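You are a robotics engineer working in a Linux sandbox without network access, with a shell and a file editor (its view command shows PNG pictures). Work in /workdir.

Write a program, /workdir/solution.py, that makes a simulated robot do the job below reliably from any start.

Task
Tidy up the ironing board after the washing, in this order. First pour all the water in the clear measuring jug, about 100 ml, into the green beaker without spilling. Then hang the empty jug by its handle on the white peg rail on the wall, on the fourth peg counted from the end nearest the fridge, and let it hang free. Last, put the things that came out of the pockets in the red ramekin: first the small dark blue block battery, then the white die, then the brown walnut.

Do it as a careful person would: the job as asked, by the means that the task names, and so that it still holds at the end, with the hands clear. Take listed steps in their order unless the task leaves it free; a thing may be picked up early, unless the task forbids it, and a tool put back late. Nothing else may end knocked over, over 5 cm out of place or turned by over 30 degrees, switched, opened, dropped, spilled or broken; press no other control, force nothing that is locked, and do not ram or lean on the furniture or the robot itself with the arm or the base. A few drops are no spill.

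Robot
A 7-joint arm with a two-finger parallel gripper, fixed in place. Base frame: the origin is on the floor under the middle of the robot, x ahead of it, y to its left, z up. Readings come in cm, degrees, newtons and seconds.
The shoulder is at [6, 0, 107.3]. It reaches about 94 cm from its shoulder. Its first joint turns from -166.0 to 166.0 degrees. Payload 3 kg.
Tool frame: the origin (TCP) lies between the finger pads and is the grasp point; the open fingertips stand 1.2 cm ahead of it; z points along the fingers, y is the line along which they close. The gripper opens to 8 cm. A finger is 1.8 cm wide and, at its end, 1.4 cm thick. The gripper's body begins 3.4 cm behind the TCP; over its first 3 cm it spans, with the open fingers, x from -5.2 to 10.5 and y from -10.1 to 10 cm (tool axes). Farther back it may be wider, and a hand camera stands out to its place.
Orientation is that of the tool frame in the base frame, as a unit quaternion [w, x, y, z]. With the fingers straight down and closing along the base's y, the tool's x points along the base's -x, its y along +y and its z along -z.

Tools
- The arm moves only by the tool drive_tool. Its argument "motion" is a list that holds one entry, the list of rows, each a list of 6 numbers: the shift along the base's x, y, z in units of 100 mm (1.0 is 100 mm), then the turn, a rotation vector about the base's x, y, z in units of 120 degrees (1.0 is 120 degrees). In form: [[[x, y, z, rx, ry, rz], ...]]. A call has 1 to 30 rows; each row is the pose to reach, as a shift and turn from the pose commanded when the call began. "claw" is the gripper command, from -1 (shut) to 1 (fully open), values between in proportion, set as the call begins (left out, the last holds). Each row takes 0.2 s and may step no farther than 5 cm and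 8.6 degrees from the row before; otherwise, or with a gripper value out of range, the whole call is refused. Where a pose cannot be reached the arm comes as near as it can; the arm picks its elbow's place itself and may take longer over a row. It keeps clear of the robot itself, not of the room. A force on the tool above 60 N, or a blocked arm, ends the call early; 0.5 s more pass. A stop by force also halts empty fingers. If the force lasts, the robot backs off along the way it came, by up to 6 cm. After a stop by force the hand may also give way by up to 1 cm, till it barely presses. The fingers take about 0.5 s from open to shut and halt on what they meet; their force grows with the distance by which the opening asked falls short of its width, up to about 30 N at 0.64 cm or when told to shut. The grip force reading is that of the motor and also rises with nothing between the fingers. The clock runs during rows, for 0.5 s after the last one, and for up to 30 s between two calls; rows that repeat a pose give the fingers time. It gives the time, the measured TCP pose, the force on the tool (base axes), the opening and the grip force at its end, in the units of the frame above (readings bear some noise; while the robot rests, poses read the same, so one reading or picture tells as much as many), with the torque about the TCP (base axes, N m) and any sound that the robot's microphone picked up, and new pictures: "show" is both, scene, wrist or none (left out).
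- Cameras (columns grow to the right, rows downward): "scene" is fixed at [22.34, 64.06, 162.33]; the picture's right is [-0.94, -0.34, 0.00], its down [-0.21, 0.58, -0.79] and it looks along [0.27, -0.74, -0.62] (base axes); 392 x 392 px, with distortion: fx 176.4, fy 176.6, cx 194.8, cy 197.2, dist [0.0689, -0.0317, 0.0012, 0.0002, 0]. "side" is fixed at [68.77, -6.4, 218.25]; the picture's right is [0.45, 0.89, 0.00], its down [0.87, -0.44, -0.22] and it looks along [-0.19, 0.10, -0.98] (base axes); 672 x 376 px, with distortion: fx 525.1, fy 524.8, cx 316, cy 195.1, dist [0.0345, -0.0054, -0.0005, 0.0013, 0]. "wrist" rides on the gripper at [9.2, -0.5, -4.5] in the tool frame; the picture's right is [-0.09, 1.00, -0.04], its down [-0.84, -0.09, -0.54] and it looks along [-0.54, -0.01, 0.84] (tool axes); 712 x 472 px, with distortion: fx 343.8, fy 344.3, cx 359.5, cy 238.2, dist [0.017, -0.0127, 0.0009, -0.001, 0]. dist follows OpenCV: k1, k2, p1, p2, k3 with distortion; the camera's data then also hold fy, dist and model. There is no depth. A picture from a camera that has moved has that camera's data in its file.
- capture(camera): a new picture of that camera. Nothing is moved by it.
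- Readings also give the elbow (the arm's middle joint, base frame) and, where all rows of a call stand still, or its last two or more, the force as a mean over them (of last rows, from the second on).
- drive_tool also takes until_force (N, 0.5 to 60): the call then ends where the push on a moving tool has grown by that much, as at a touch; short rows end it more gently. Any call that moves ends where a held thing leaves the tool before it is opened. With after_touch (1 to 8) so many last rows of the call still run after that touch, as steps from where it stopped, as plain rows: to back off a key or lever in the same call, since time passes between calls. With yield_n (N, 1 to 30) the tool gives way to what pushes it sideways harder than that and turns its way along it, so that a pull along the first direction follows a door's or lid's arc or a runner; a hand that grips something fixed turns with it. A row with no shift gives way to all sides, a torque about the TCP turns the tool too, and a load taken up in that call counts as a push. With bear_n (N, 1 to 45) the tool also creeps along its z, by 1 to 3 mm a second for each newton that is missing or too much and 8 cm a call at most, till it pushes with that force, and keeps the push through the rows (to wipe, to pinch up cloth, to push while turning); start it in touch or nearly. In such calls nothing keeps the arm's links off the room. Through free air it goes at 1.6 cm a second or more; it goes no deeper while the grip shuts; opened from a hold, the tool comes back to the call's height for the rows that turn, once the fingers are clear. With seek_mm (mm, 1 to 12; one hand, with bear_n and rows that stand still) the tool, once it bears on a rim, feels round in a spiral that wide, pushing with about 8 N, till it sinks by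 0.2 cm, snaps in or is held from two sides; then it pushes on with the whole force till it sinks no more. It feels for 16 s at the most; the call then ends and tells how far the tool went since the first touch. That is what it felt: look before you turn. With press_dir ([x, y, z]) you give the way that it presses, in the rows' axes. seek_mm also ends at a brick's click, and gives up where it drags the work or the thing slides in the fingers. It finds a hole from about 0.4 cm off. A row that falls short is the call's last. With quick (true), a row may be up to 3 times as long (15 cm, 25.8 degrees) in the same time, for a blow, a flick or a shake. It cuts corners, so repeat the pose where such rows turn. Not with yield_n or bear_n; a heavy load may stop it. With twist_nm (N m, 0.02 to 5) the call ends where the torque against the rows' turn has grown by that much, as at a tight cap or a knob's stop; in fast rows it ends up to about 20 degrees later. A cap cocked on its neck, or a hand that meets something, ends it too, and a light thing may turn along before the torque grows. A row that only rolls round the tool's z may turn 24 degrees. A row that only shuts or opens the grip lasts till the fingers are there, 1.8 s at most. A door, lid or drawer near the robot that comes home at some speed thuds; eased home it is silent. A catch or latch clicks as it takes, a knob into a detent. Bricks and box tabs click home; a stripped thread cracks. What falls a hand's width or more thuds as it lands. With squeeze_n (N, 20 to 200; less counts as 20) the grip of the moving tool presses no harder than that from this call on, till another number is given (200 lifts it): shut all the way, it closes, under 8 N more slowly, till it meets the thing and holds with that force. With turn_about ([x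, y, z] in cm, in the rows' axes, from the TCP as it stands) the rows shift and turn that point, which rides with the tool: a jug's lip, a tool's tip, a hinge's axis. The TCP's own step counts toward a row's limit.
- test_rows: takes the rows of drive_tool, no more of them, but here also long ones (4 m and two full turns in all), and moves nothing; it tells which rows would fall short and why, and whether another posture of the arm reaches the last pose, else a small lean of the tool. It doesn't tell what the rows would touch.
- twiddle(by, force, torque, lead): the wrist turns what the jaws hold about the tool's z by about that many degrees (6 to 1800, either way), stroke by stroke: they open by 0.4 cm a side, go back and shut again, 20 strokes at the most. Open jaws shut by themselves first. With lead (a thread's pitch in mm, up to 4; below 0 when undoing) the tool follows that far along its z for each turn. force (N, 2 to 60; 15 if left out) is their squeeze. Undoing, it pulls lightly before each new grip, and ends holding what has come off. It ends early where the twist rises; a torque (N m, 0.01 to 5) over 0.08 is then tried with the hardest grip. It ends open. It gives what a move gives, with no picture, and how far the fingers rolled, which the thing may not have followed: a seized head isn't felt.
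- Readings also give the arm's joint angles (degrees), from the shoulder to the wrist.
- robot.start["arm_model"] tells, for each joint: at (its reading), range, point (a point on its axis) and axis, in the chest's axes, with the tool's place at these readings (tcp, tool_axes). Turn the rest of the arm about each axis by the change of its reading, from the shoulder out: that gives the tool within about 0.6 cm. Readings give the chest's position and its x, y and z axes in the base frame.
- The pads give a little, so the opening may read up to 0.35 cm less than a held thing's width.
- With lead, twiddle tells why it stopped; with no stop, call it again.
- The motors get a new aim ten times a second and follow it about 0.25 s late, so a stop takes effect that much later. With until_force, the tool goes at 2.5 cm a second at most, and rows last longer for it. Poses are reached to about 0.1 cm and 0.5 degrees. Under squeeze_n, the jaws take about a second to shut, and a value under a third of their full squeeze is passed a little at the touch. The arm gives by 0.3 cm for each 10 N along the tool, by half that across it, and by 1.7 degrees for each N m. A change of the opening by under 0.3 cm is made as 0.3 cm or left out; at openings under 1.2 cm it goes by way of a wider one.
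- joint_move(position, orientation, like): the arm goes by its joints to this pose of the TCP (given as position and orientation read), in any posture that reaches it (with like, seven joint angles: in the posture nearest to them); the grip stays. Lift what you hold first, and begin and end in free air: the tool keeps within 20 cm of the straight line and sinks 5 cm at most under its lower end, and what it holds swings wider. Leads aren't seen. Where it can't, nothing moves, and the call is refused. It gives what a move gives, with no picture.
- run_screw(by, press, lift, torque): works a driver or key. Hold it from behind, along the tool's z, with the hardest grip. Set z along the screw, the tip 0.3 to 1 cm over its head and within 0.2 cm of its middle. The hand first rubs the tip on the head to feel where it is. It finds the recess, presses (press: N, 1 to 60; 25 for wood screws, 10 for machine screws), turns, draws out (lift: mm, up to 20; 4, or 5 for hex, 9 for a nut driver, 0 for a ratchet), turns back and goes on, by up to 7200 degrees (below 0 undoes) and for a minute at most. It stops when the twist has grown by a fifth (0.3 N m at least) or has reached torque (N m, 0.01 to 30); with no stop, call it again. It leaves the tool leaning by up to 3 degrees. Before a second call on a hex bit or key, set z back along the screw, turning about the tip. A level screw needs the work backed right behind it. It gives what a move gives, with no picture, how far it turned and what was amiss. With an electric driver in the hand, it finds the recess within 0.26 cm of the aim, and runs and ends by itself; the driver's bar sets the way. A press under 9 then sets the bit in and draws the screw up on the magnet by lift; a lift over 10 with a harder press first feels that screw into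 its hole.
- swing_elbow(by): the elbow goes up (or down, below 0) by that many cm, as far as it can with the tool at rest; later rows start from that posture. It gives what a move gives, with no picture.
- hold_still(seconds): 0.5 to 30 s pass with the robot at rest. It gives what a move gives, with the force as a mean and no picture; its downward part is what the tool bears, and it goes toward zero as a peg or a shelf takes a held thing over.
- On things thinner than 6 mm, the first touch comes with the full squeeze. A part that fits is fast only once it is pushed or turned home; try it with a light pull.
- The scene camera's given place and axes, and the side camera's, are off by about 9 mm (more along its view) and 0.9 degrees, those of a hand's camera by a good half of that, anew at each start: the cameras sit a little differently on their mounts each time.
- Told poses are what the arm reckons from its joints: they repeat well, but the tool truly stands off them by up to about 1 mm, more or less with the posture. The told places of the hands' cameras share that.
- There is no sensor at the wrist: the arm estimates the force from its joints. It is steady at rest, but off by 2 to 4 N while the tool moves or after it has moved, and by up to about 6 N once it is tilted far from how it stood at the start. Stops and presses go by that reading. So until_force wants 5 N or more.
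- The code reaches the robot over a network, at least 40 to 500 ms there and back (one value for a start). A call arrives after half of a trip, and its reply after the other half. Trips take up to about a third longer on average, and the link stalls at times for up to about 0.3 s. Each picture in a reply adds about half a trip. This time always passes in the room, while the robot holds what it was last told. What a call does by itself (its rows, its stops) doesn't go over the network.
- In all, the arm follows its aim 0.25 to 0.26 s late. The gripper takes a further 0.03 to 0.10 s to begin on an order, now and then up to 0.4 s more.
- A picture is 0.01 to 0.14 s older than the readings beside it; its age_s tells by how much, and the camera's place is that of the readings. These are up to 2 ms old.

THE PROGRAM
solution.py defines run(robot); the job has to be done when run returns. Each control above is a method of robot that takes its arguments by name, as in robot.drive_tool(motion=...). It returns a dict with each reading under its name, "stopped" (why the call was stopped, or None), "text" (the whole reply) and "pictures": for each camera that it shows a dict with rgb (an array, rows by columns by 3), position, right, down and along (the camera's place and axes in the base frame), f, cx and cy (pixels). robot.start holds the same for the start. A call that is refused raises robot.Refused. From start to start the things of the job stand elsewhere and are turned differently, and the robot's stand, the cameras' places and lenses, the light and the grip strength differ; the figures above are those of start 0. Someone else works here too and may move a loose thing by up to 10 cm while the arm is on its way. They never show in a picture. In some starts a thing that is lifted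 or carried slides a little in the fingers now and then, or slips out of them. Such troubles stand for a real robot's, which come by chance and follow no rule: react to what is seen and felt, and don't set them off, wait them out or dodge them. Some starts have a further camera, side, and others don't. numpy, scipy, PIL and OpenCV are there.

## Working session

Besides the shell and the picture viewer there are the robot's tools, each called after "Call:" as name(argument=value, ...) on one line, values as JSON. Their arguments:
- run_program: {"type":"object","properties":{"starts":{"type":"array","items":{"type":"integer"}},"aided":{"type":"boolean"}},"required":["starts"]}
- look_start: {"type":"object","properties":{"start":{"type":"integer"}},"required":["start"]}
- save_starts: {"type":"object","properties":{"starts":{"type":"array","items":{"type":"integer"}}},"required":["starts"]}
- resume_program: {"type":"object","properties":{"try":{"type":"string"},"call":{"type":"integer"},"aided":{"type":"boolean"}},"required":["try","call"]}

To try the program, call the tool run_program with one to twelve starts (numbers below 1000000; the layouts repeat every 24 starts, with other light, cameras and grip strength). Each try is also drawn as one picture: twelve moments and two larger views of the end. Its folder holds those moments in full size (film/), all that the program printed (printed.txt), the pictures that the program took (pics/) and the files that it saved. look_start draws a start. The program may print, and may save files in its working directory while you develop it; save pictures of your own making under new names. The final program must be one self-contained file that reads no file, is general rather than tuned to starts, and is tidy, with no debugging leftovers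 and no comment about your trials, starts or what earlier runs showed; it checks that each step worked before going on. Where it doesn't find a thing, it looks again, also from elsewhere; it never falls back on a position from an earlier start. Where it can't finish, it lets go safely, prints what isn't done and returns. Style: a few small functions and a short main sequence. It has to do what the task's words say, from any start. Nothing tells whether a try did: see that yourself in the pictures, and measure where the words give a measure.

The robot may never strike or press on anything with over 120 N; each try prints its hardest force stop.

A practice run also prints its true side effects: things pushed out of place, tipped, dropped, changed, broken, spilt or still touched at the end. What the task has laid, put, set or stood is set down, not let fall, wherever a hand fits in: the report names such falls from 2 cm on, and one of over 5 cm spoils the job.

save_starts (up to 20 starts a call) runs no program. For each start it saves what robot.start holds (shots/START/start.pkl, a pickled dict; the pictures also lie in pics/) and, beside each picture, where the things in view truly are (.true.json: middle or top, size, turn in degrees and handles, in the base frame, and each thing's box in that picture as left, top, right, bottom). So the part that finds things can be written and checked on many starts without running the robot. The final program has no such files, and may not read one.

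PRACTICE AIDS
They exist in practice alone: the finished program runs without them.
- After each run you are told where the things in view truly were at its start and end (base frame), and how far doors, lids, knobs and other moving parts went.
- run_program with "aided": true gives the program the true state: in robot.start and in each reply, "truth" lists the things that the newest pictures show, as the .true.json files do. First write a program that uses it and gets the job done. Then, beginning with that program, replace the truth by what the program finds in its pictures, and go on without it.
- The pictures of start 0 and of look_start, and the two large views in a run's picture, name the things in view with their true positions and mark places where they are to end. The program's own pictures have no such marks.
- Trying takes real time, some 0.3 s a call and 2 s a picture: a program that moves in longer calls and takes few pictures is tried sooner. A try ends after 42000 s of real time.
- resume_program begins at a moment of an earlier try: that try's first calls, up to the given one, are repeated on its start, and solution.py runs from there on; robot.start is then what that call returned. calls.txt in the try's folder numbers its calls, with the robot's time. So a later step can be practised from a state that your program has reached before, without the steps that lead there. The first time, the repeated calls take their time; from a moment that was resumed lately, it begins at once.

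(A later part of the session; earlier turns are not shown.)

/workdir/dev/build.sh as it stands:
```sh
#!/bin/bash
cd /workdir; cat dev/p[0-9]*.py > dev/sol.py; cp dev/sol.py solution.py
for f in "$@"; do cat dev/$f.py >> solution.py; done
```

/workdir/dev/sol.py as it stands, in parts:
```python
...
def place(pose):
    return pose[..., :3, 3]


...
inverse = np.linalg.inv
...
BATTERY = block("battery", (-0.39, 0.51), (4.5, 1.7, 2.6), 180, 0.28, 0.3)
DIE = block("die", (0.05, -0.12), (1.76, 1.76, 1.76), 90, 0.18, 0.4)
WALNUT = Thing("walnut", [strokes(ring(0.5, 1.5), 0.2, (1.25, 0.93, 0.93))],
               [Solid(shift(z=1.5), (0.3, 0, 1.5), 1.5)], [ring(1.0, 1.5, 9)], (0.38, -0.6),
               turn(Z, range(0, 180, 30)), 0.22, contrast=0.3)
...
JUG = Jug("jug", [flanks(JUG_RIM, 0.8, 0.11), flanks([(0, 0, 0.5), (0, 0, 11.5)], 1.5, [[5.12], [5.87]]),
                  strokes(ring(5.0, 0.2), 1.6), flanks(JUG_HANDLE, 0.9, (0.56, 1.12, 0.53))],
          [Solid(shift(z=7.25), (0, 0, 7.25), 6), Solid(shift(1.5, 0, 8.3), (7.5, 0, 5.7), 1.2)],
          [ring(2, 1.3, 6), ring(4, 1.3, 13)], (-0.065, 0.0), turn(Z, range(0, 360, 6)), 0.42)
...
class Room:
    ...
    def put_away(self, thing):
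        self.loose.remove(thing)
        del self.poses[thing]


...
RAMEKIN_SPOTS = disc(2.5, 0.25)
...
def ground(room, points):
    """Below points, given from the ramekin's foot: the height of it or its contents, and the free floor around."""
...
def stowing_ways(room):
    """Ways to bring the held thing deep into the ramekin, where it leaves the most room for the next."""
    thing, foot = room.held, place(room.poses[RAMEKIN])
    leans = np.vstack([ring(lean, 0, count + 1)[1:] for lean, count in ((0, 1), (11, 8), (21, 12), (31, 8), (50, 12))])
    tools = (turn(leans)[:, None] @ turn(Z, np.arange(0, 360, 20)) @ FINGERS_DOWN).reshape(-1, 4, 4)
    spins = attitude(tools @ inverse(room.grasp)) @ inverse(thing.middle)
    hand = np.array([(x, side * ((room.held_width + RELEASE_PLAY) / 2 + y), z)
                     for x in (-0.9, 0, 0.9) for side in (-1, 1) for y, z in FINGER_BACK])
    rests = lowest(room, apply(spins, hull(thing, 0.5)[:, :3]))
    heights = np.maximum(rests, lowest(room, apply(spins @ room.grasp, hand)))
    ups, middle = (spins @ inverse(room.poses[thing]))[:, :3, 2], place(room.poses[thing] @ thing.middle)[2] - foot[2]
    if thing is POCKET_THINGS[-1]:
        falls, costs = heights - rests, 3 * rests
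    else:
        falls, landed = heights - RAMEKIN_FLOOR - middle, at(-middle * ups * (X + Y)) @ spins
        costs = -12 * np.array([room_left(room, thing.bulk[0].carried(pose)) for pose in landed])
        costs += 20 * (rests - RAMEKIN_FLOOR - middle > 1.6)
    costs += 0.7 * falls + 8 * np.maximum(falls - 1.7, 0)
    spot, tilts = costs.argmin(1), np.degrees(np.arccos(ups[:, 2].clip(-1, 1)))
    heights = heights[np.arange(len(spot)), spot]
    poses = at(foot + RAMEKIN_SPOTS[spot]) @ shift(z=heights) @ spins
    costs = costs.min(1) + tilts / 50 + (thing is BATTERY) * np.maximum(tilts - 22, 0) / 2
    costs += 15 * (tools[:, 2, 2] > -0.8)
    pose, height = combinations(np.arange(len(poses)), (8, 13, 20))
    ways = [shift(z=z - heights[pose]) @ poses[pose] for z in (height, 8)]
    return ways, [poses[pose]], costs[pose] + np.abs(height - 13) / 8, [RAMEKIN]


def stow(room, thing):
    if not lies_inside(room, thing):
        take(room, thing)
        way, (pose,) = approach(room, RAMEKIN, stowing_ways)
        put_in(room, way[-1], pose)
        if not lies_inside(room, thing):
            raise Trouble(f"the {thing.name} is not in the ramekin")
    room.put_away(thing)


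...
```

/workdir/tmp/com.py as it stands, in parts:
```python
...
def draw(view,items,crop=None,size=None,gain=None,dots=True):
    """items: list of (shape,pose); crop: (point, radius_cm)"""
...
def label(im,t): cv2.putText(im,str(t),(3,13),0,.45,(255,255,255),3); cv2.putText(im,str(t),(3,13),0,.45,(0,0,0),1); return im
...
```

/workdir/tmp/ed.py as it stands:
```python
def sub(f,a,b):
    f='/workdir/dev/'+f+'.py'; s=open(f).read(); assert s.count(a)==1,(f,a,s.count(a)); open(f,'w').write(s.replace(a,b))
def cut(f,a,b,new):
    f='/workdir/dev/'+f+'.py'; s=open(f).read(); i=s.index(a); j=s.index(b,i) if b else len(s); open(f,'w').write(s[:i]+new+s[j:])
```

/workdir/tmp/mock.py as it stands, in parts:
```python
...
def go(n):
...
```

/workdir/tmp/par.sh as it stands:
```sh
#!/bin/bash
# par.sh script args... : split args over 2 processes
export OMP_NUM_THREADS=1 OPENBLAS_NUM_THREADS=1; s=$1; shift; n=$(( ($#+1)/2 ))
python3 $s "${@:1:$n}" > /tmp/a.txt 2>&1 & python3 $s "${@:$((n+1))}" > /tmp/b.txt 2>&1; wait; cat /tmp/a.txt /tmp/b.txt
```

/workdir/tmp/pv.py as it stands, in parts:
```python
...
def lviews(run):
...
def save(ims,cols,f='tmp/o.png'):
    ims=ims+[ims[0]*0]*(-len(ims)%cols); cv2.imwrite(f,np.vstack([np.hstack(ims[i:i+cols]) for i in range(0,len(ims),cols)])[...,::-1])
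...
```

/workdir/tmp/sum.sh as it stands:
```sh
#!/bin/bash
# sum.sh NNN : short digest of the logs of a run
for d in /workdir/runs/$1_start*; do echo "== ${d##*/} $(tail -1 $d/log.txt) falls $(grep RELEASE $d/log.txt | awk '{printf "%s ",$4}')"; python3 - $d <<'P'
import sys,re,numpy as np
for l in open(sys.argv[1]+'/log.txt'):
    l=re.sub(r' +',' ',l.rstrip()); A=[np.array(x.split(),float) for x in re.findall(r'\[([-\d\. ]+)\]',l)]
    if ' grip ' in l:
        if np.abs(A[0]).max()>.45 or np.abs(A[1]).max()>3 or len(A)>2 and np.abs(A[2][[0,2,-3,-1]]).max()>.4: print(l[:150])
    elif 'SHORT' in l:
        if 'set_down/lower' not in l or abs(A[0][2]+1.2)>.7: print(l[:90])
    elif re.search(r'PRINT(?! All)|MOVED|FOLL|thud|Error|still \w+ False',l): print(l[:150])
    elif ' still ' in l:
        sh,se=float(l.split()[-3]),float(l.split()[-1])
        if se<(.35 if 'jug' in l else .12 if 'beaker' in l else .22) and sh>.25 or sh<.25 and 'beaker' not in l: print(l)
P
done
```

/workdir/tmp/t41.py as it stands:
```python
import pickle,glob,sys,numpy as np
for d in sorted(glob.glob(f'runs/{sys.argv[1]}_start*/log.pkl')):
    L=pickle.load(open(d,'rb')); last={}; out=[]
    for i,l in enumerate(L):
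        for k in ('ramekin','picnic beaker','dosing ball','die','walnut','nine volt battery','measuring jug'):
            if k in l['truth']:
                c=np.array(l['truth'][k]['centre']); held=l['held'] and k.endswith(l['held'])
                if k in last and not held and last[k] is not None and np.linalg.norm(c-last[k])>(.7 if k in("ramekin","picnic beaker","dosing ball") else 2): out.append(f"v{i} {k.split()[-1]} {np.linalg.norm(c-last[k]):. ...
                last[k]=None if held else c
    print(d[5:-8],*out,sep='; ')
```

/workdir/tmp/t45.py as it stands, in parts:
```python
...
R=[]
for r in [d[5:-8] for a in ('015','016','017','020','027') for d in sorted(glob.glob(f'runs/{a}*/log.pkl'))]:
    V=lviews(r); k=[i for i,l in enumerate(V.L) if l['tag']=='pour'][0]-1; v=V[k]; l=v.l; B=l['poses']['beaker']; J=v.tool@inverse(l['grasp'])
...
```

```bash
cd /workdir; cat > tmp/ram.py <<'E'
"""ramekin top views after each thing"""
from pv import *
import glob
ims=[]
for r in [d[5:-8] for a in sys.argv[1:] for d in sorted(glob.glob(f'runs/{a}*/log.pkl'))]:
    V=lviews(r); T=[l['tag'] for l in V.L]+['']; ks=[i for i in range(len(V)) if 'lies_inside' in T[i] and 'lies_inside' not in T[i+1]][-3:]
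    for k in ks: v=V[k]; ims.append(label(draw(v,[],crop=(place(v.l['poses']['ramekin'])+3*Z,5.5),size=200),r[1:].replace('start','')))
save(ims,9)
E
python3 tmp/ram.py 027 028; cat tmp/mock2.py
```

```text
import mock
from mock import *
def ph(room): pass
def hg(room): room.put_away(JUG)
mock.pour,mock.hang=ph,hg
st=mock.stow
def stow2(room,th):
    st(room,th)
    if th is WALNUT:
        w=room.contents.pop(WALNUT); print('   rest',(ground(room,apply(w,hull(WALNUT,.25)[:,:3]))[0]-apply(w,hull(WALNUT,.25)[:,:3])[:,2]).max().round(1)+2.1, 'die in batt frame',(inverse(room.contents[BATTERY])@room.contents[DIE])[:2,3],end=' ')
mock.stow=stow2
for i in map(int,sys.argv[1:]): go(i)
```

View /workdir/tmp/o.png

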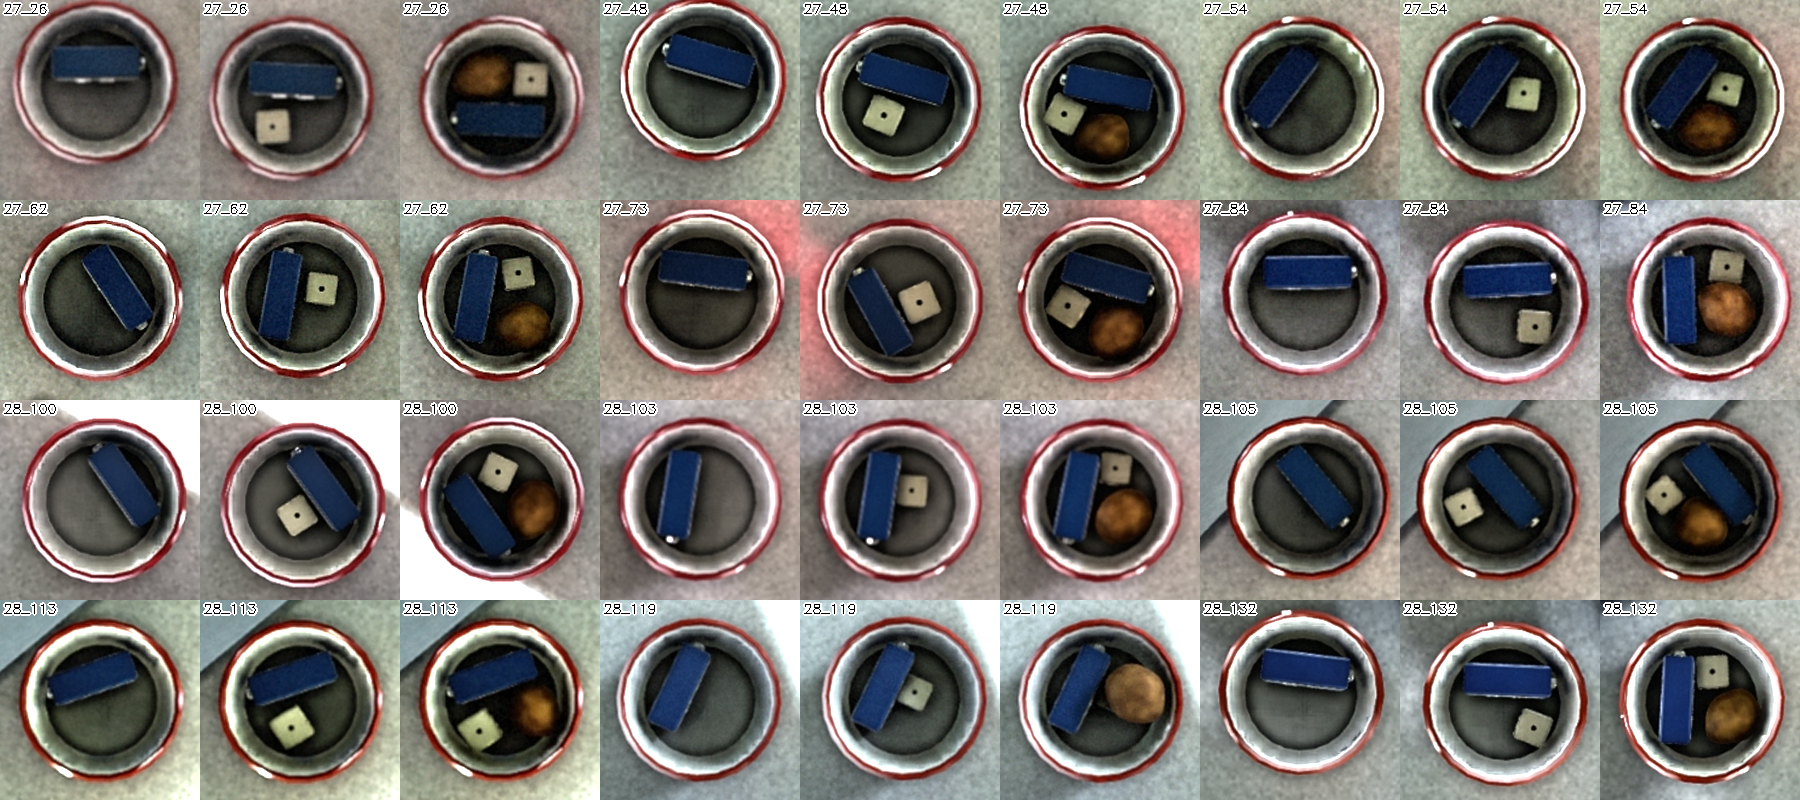

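```bash
cd /workdir && cat > tmp/e.py <<'E'
from ed import *
sub('p7_job','falls, costs = heights - rests, 3 * rests','falls, costs = heights - rests, 3 * rests - 8 * ground(room, RAMEKIN_SPOTS)[1]')
sub('p7_job','costs = -12 * np.array','costs = -22 * np.array')
sub('p7_job','costs += 20 * (rests','costs += 30 * (rests')
sub('p7_job','costs += 15 * (tools','costs += 25 * (tools')
E
cd tmp && python3 e.py && cd .. && dev/build.sh wrap; cat > tmp/mock2.py <<'E'
import mock
from mock import *
mock.pour,mock.hang=(lambda room:0),(lambda room: room.put_away(JUG))
st=mock.stow
def stow2(room,th):
    st(room,th)
    if th is WALNUT:
        B=inverse(room.contents[BATTERY]); print(*[np.abs(place(B@room.contents[t]@t.middle)[:2]).round(1) for t in (DIE,WALNUT)],end=' ')
mock.stow=stow2
for i in map(int,sys.argv[1:]): go(i)
E
tmp/par.sh tmp/mock2.py 23 12 9 7 17 0 1 2 3 4 6 13 14 22 | sed -E 's/ \[(bat|die|wal) [0-9.]+\]//g; s/rame -?[0-9.]+ //g'
```

```text
[1.9 2.2] [0.9 2.6] 23 (r1.2 f1.2 t21) (r2.0 f2.5 t31) (r1.8 f2.7 t31) 98s cpu28
[1.6 2.3] [1.1 2.8] 12 (r1.3 f1.7 t21) (r2.0 f1.9 t29) (r1.8 f2.6 t12) 97s cpu24
[1.7 2.2] [1.3 2.5] 9 (r1.3 f1.5 t21) (r2.0 f2.5 t37) (r1.8 f3.0 t21) 104s cpu25
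[0.8 2.1] [1.8 2.5] 7 (r1.3 f1.7 t21) (r1.1 f1.6 t21) (r2.1 f2.9 t0) 94s cpu30
[1. 2.] [1.4 2.6] 17 (r1.3 f1.7 t21) (r1.3 f1.7 t29) (r1.9 f2.6 t12) 93s cpu28
[1.5 2.2] [1.1 2.8] 0 (r1.3 f1.7 t20) (r1.8 f2.0 t31) (r1.8 f2.5 t11) 97s cpu32
[0.8 2.2] [1.5 2.6] 1 (r1.3 f1.7 t21) (r1.1 f1.6 t11) (r2.0 f2.5 t16) 101s cpu31
[2.  2.3] [1.2 2.8] 2 (r1.7 f1.7 t12) (r2.0 f2.4 t20) (r1.8 f2.6 t11) 104s cpu31
[1.6 2.2] [1.  2.8] 3 (r1.3 f1.7 t21) (r1.8 f1.9 t23) (r1.8 f2.5 t11) 103s cpu30
[1. 2.] [1.4 2.7] 4 (r1.6 f1.9 t19) (r1.1 f1.5 t21) (r1.8 f2.5 t11) 97s cpu32
[1.6 2.2] [1.3 2.7] 6 (r1.3 f1.7 t21) (r1.8 f1.9 t23) (r1.9 f2.3 t21) 105s cpu32
[1.4 2.4] [1.5 2.7] 13 (r1.5 f1.8 t22) (r1.8 f1.8 t24) (r1.8 f2.2 t21) 95s cpu34
[1.9 1.9] [0.7 3. ] 14 (r1.3 f1.7 t20) (r2.0 f2.5 t21) (r1.8 f2.2 t21) 95s cpu34
[0.7 2.2] [1.8 2.5] 22 (r1.2 f1.2 t21) (r1.3 f1.7 t26) (r2.0 f2.9 t3) 96s cpu33
```

Call:
run_program(starts=[119,147,154,159,160,163], aided=true)

```text
start 119: the program ran to its end; ended at 466 s after 210 calls; force stops 0; side effects: none; picture: runs/029_start119/film.png
truly, at the start (base frame, cm): measuring jug middle [54.5, 44.3, 95.2], turned 6.0 degrees; picnic beaker middle [32.9, 50.2, 92.7], turned 119.0 degrees; nine volt battery middle [52.5, 34.0, 89.3], turned -79.0 degrees; ramekin middle [84.3, 30.6, 90.1], turned 80.0 degrees; die middle [52.9, 58.1, 88.8], turned -44.0 degrees; walnut middle [70.9, 38.7, 89.5], turned 32.0 degrees
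truly, at the end (base frame, cm): measuring jug middle [43.7, 63.9, 135.4], turned 15.0 degrees; picnic beaker middle [32.9, 50.2, 92.7], turned 119.0 degrees; nine volt battery middle [85.5, 29.9, 89.9], turned -115.0 degrees; ramekin middle [84.6, 30.5, 90.1], turned 80.0 degrees; die middle [84.9, 32.7, 89.4], turned -30.0 degrees; walnut middle [83.1, 30.7, 90.1], turned 34.0 degrees; dosing ball middle [85.7, 49.5, 90.7], turned -93.0 degrees; ironing board middle [64.4, 44.6, 43.9], turned -3.0 degrees
All done.

start 147: the program ran to its end; ended at 434 s after 214 calls; force stops 0; side effects: none; picture: runs/029_start147/film.png
truly, at the start (base frame, cm): measuring jug middle [40.5, 36.9, 94.7], turned 81.0 degrees; picnic beaker middle [11.3, 29.7, 92.2], turned 59.0 degrees; nine volt battery middle [64.8, 29.7, 88.8], turned 155.0 degrees; ramekin middle [55.2, 46.1, 89.6], turned 66.0 degrees; die middle [45.0, 24.2, 88.3], turned -163.0 degrees; walnut middle [77.7, 21.1, 89.0], turned -52.0 degrees
truly, at the end (base frame, cm): measuring jug middle [43.9, 67.0, 134.8], turned 21.0 degrees; picnic beaker middle [12.2, 29.9, 92.2], turned 59.0 degrees; nine volt battery middle [55.7, 44.4, 89.4], turned -164.0 degrees; ramekin middle [55.1, 45.6, 89.6], turned 67.0 degrees; die middle [53.2, 46.1, 88.9], turned 134.0 degrees; walnut middle [56.0, 47.2, 89.8], turned 65.0 degrees; dosing ball middle [74.7, 45.0, 90.2], turned -85.0 degrees; ironing board middle [54.2, 37.2, 43.4], turned 5.0 degrees
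All done.

start 154: the program ran to its end; ended at 443 s after 226 calls; force stops 0; side effects: none; picture: runs/029_start154/film.png
truly, at the start (base frame, cm): measuring jug middle [51.5, 34.7, 94.3], turned 33.0 degrees; picnic beaker middle [19.2, 58.0, 91.9], turned -114.0 degrees; nine volt battery middle [47.7, 14.8, 88.4], turned 53.0 degrees; ramekin middle [65.0, 25.8, 89.2], turned 75.0 degrees; die middle [61.2, 50.0, 88.0], turned -129.0 degrees; walnut middle [79.9, 26.9, 88.6], turned 77.0 degrees
truly, at the end (base frame, cm): measuring jug middle [77.2, 32.8, 134.5], turned -34.0 degrees; picnic beaker middle [19.2, 58.0, 91.9], turned -114.0 degrees; nine volt battery middle [65.8, 27.3, 89.0], turned -14.0 degrees; ramekin middle [65.4, 25.7, 89.2], turned 76.0 degrees; die middle [66.7, 24.1, 88.6], turned -100.0 degrees; walnut middle [64.1, 25.3, 89.4], turned 157.0 degrees; dosing ball middle [72.7, 18.8, 89.8], turned -141.0 degrees; ironing board middle [54.8, 31.3, 43.0], turned -51.0 degrees
truly, parts that move: key safe door turns from 0 (shut) to 90 (open) degrees: 0 at the start, 0 to 0 on the way, 0 at the end; right code dial turns from 0 (shut) to 250 (open) degrees: 0 at the start, 0 to 0 on the way, 0 at the end
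All done.

start 159: the program ran to its end; ended at 528 s after 221 calls; force stops 0; side effects: none; picture: runs/029_start159/film.png
truly, at the start (base frame, cm): measuring jug middle [29.9, 47.8, 95.3], turned -39.0 degrees; picnic beaker middle [6.7, 52.4, 92.8], turned 147.0 degrees; nine volt battery middle [66.9, 28.4, 89.3], turned -71.0 degrees; ramekin middle [57.6, 35.6, 90.2], turned -5.0 degrees; die middle [28.1, 34.2, 89.0], turned 146.0 degrees; walnut middle [63.7, 56.9, 89.5], turned -115.0 degrees
truly, at the end (base frame, cm): measuring jug middle [37.7, 66.3, 135.3], turned 23.0 degrees; picnic beaker middle [6.7, 52.4, 92.8], turned 147.0 degrees; nine volt battery middle [58.3, 34.4, 89.9], turned 27.0 degrees; ramekin middle [57.8, 35.5, 90.2], turned -5.0 degrees; die middle [55.7, 35.3, 89.6], turned 33.0 degrees; walnut middle [58.0, 37.2, 90.1], turned 15.0 degrees; dosing ball middle [64.5, 50.0, 90.8], turned -90.0 degrees; ironing board middle [43.4, 44.1, 44.0], turned 0.0 degrees
All done.

start 160: the program ran to its end; ended at 441 s after 218 calls; force stops 0; side effects: none; picture: runs/029_start160/film.png
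truly, at the start (base frame, cm): measuring jug middle [54.1, 36.5, 96.1], turned -159.0 degrees; picnic beaker middle [23.0, 24.5, 93.6], turned 19.0 degrees; nine volt battery middle [55.0, 23.0, 90.2], turned -90.0 degrees; ramekin middle [62.7, 54.8, 91.0], turned -174.0 degrees; die middle [77.0, 30.6, 89.8], turned -30.0 degrees; walnut middle [76.0, 34.9, 90.4], turned 104.0 degrees
truly, at the end (base frame, cm): measuring jug middle [41.5, 58.7, 136.1], turned 28.0 degrees; picnic beaker middle [23.0, 24.5, 93.6], turned 19.0 degrees; nine volt battery middle [63.7, 55.3, 90.8], turned -54.0 degrees; ramekin middle [62.9, 55.1, 91.0], turned -175.0 degrees; die middle [61.1, 55.8, 90.4], turned 30.0 degrees; walnut middle [61.9, 53.4, 91.0], turned -179.0 degrees; dosing ball middle [77.2, 45.2, 91.6], turned -91.0 degrees; ironing board middle [56.1, 39.5, 44.8], turned -1.0 degrees
All done.

start 163: the program ran to its end; ended at 422 s after 213 calls; force stops 0; side effects: none; picture: runs/029_start163/film.png
truly, at the start (base frame, cm): measuring jug middle [23.9, 45.5, 95.1], turned -171.0 degrees; picnic beaker middle [24.9, 60.0, 92.6], turned -131.0 degrees; nine volt battery middle [24.0, 32.5, 89.1], turned -36.0 degrees; ramekin middle [47.4, 45.0, 89.9], turned -15.0 degrees; die middle [54.0, 33.7, 88.7], turned 73.0 degrees; walnut middle [51.8, 50.4, 89.3], turned 33.0 degrees
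truly, at the end (base frame, cm): measuring jug middle [40.8, 66.4, 135.2], turned 15.0 degrees; picnic beaker middle [24.9, 60.0, 92.6], turned -131.0 degrees; nine volt battery middle [48.3, 43.9, 89.7], turned -147.0 degrees; ramekin middle [47.6, 45.2, 89.9], turned -17.0 degrees; die middle [48.1, 46.7, 89.3], turned 23.0 degrees; walnut middle [45.9, 45.7, 89.9], turned 114.0 degrees; dosing ball middle [60.0, 53.5, 90.6], turned -90.0 degrees; ironing board middle [38.9, 47.7, 43.7], turned 0.0 degrees
All done.
```

```bash
cd /workdir; tmp/sum.sh 029; python3 tmp/t41.py 029; python3 tmp/ram.py 029
```

```text
== 029_start119  465.8 cpu 98 MB 421 falls 1.9 2.5 3.0 
 181.1 v22 grip pour/set_down [ 0. -0.1 0.1] [-0.6 6. 1.3] err [ 0.07 0.09 0. 0.01 0.34 -0.03]
== 029_start147  434.1 cpu 110 MB 417 falls 1.6 2.0 2.6 
 100.1 v17 grip pour/take/pick_up [-0.3 -0.2 1. ] [-0.5 3.1 1.6] err [ 0.02 0.03 0.06 -0.04 0.03 0.12]
 111.9 v18 grip pour/approach [ 0.1 0. -0. ] [0.6 3.6 0.6] err [-0.2 0.04 -0.09 -0.19 0.15 -0.26]
 127.8 v21 grip pour [-0. 0. 0.] [-0. -0. -0.] err [-2.17 -0.06 -0.06 -2.41 0.17 -2.52]
 163.0 v22 grip pour/set_down [0.3 0.1 0.1] [-0.7 18.8 6.2] err [-0.1 0.05 0.07 -0.07 0.39 0.03]
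== 029_start154  443.1 cpu 111 MB 418 falls 1.8 2.1 2.3 
 420.8 #210 SHORT stow/lower [ 0.05 -0.01 -0.02] [ 0.11 0.25 -0.12] [-16.1 38.3 46.1 98.1 
== 029_start159  527.1 cpu 106 MB 424 falls 1.7 2.2 2.2 
== 029_start160  440.8 cpu 104 MB 420 falls 1.6 2.5 3.5 
 103.7 v18 grip pour/approach [ 0.1 -0. -0.2] [ 1.3 -1.8 -0. ] err [-0.17 0.02 -0.28 -0.24 0.13 -0.48]
== 029_start163  421.7 cpu 106 MB 416 falls 2.0 1.3 2.3 
029_start119
029_start147; v22 beaker 0.9 (after jug)
029_start154
029_start159
029_start160
029_start163
```

View /workdir/tmp/o.png

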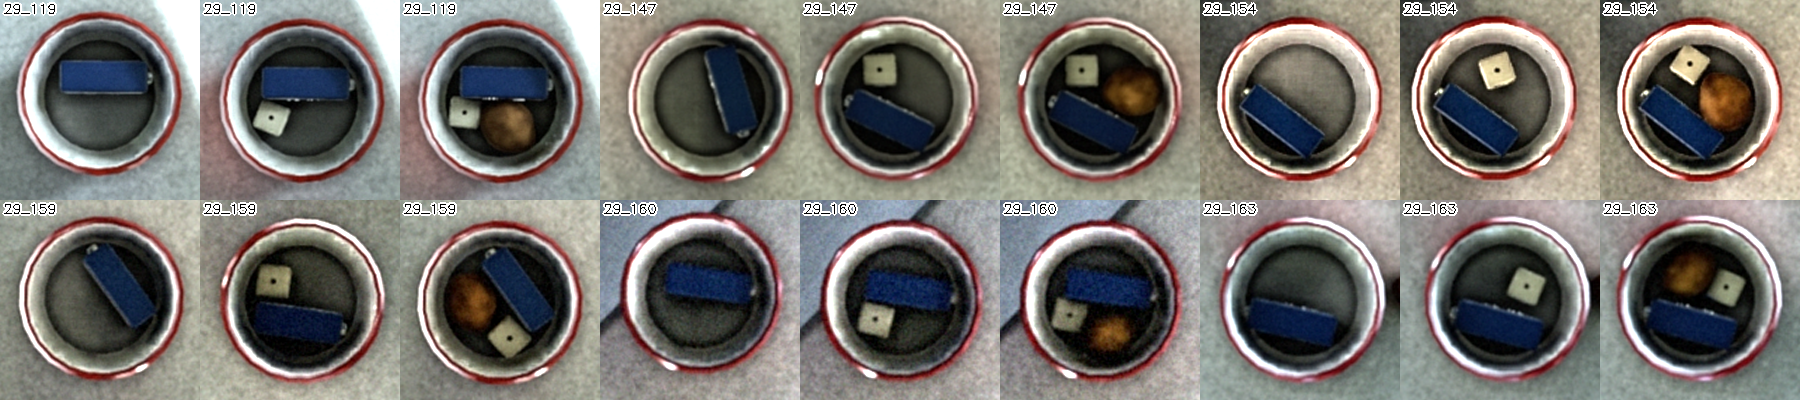

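```bash
cd /workdir && wc -l dev/*.py && cat dev/build.sh
```

```text
    33 dev/base0.py
    33 dev/collect.py
   121 dev/p1_geometry.py
   199 dev/p2_arm.py
   241 dev/p3_vision.py
   151 dev/p4_things.py
   153 dev/p5_room.py
   230 dev/p6_hands.py
   241 dev/p7_job.py
    66 dev/phys1.py
    13 dev/probe.py
  1336 dev/sol.py
    76 dev/wrap.py
    13 dev/x1.py
    22 dev/x2.py
  2928 total
#!/bin/bash
cd /workdir; cat dev/p[0-9]*.py > dev/sol.py; cp dev/sol.py solution.py
for f in "$@"; do cat dev/$f.py >> solution.py; done
```

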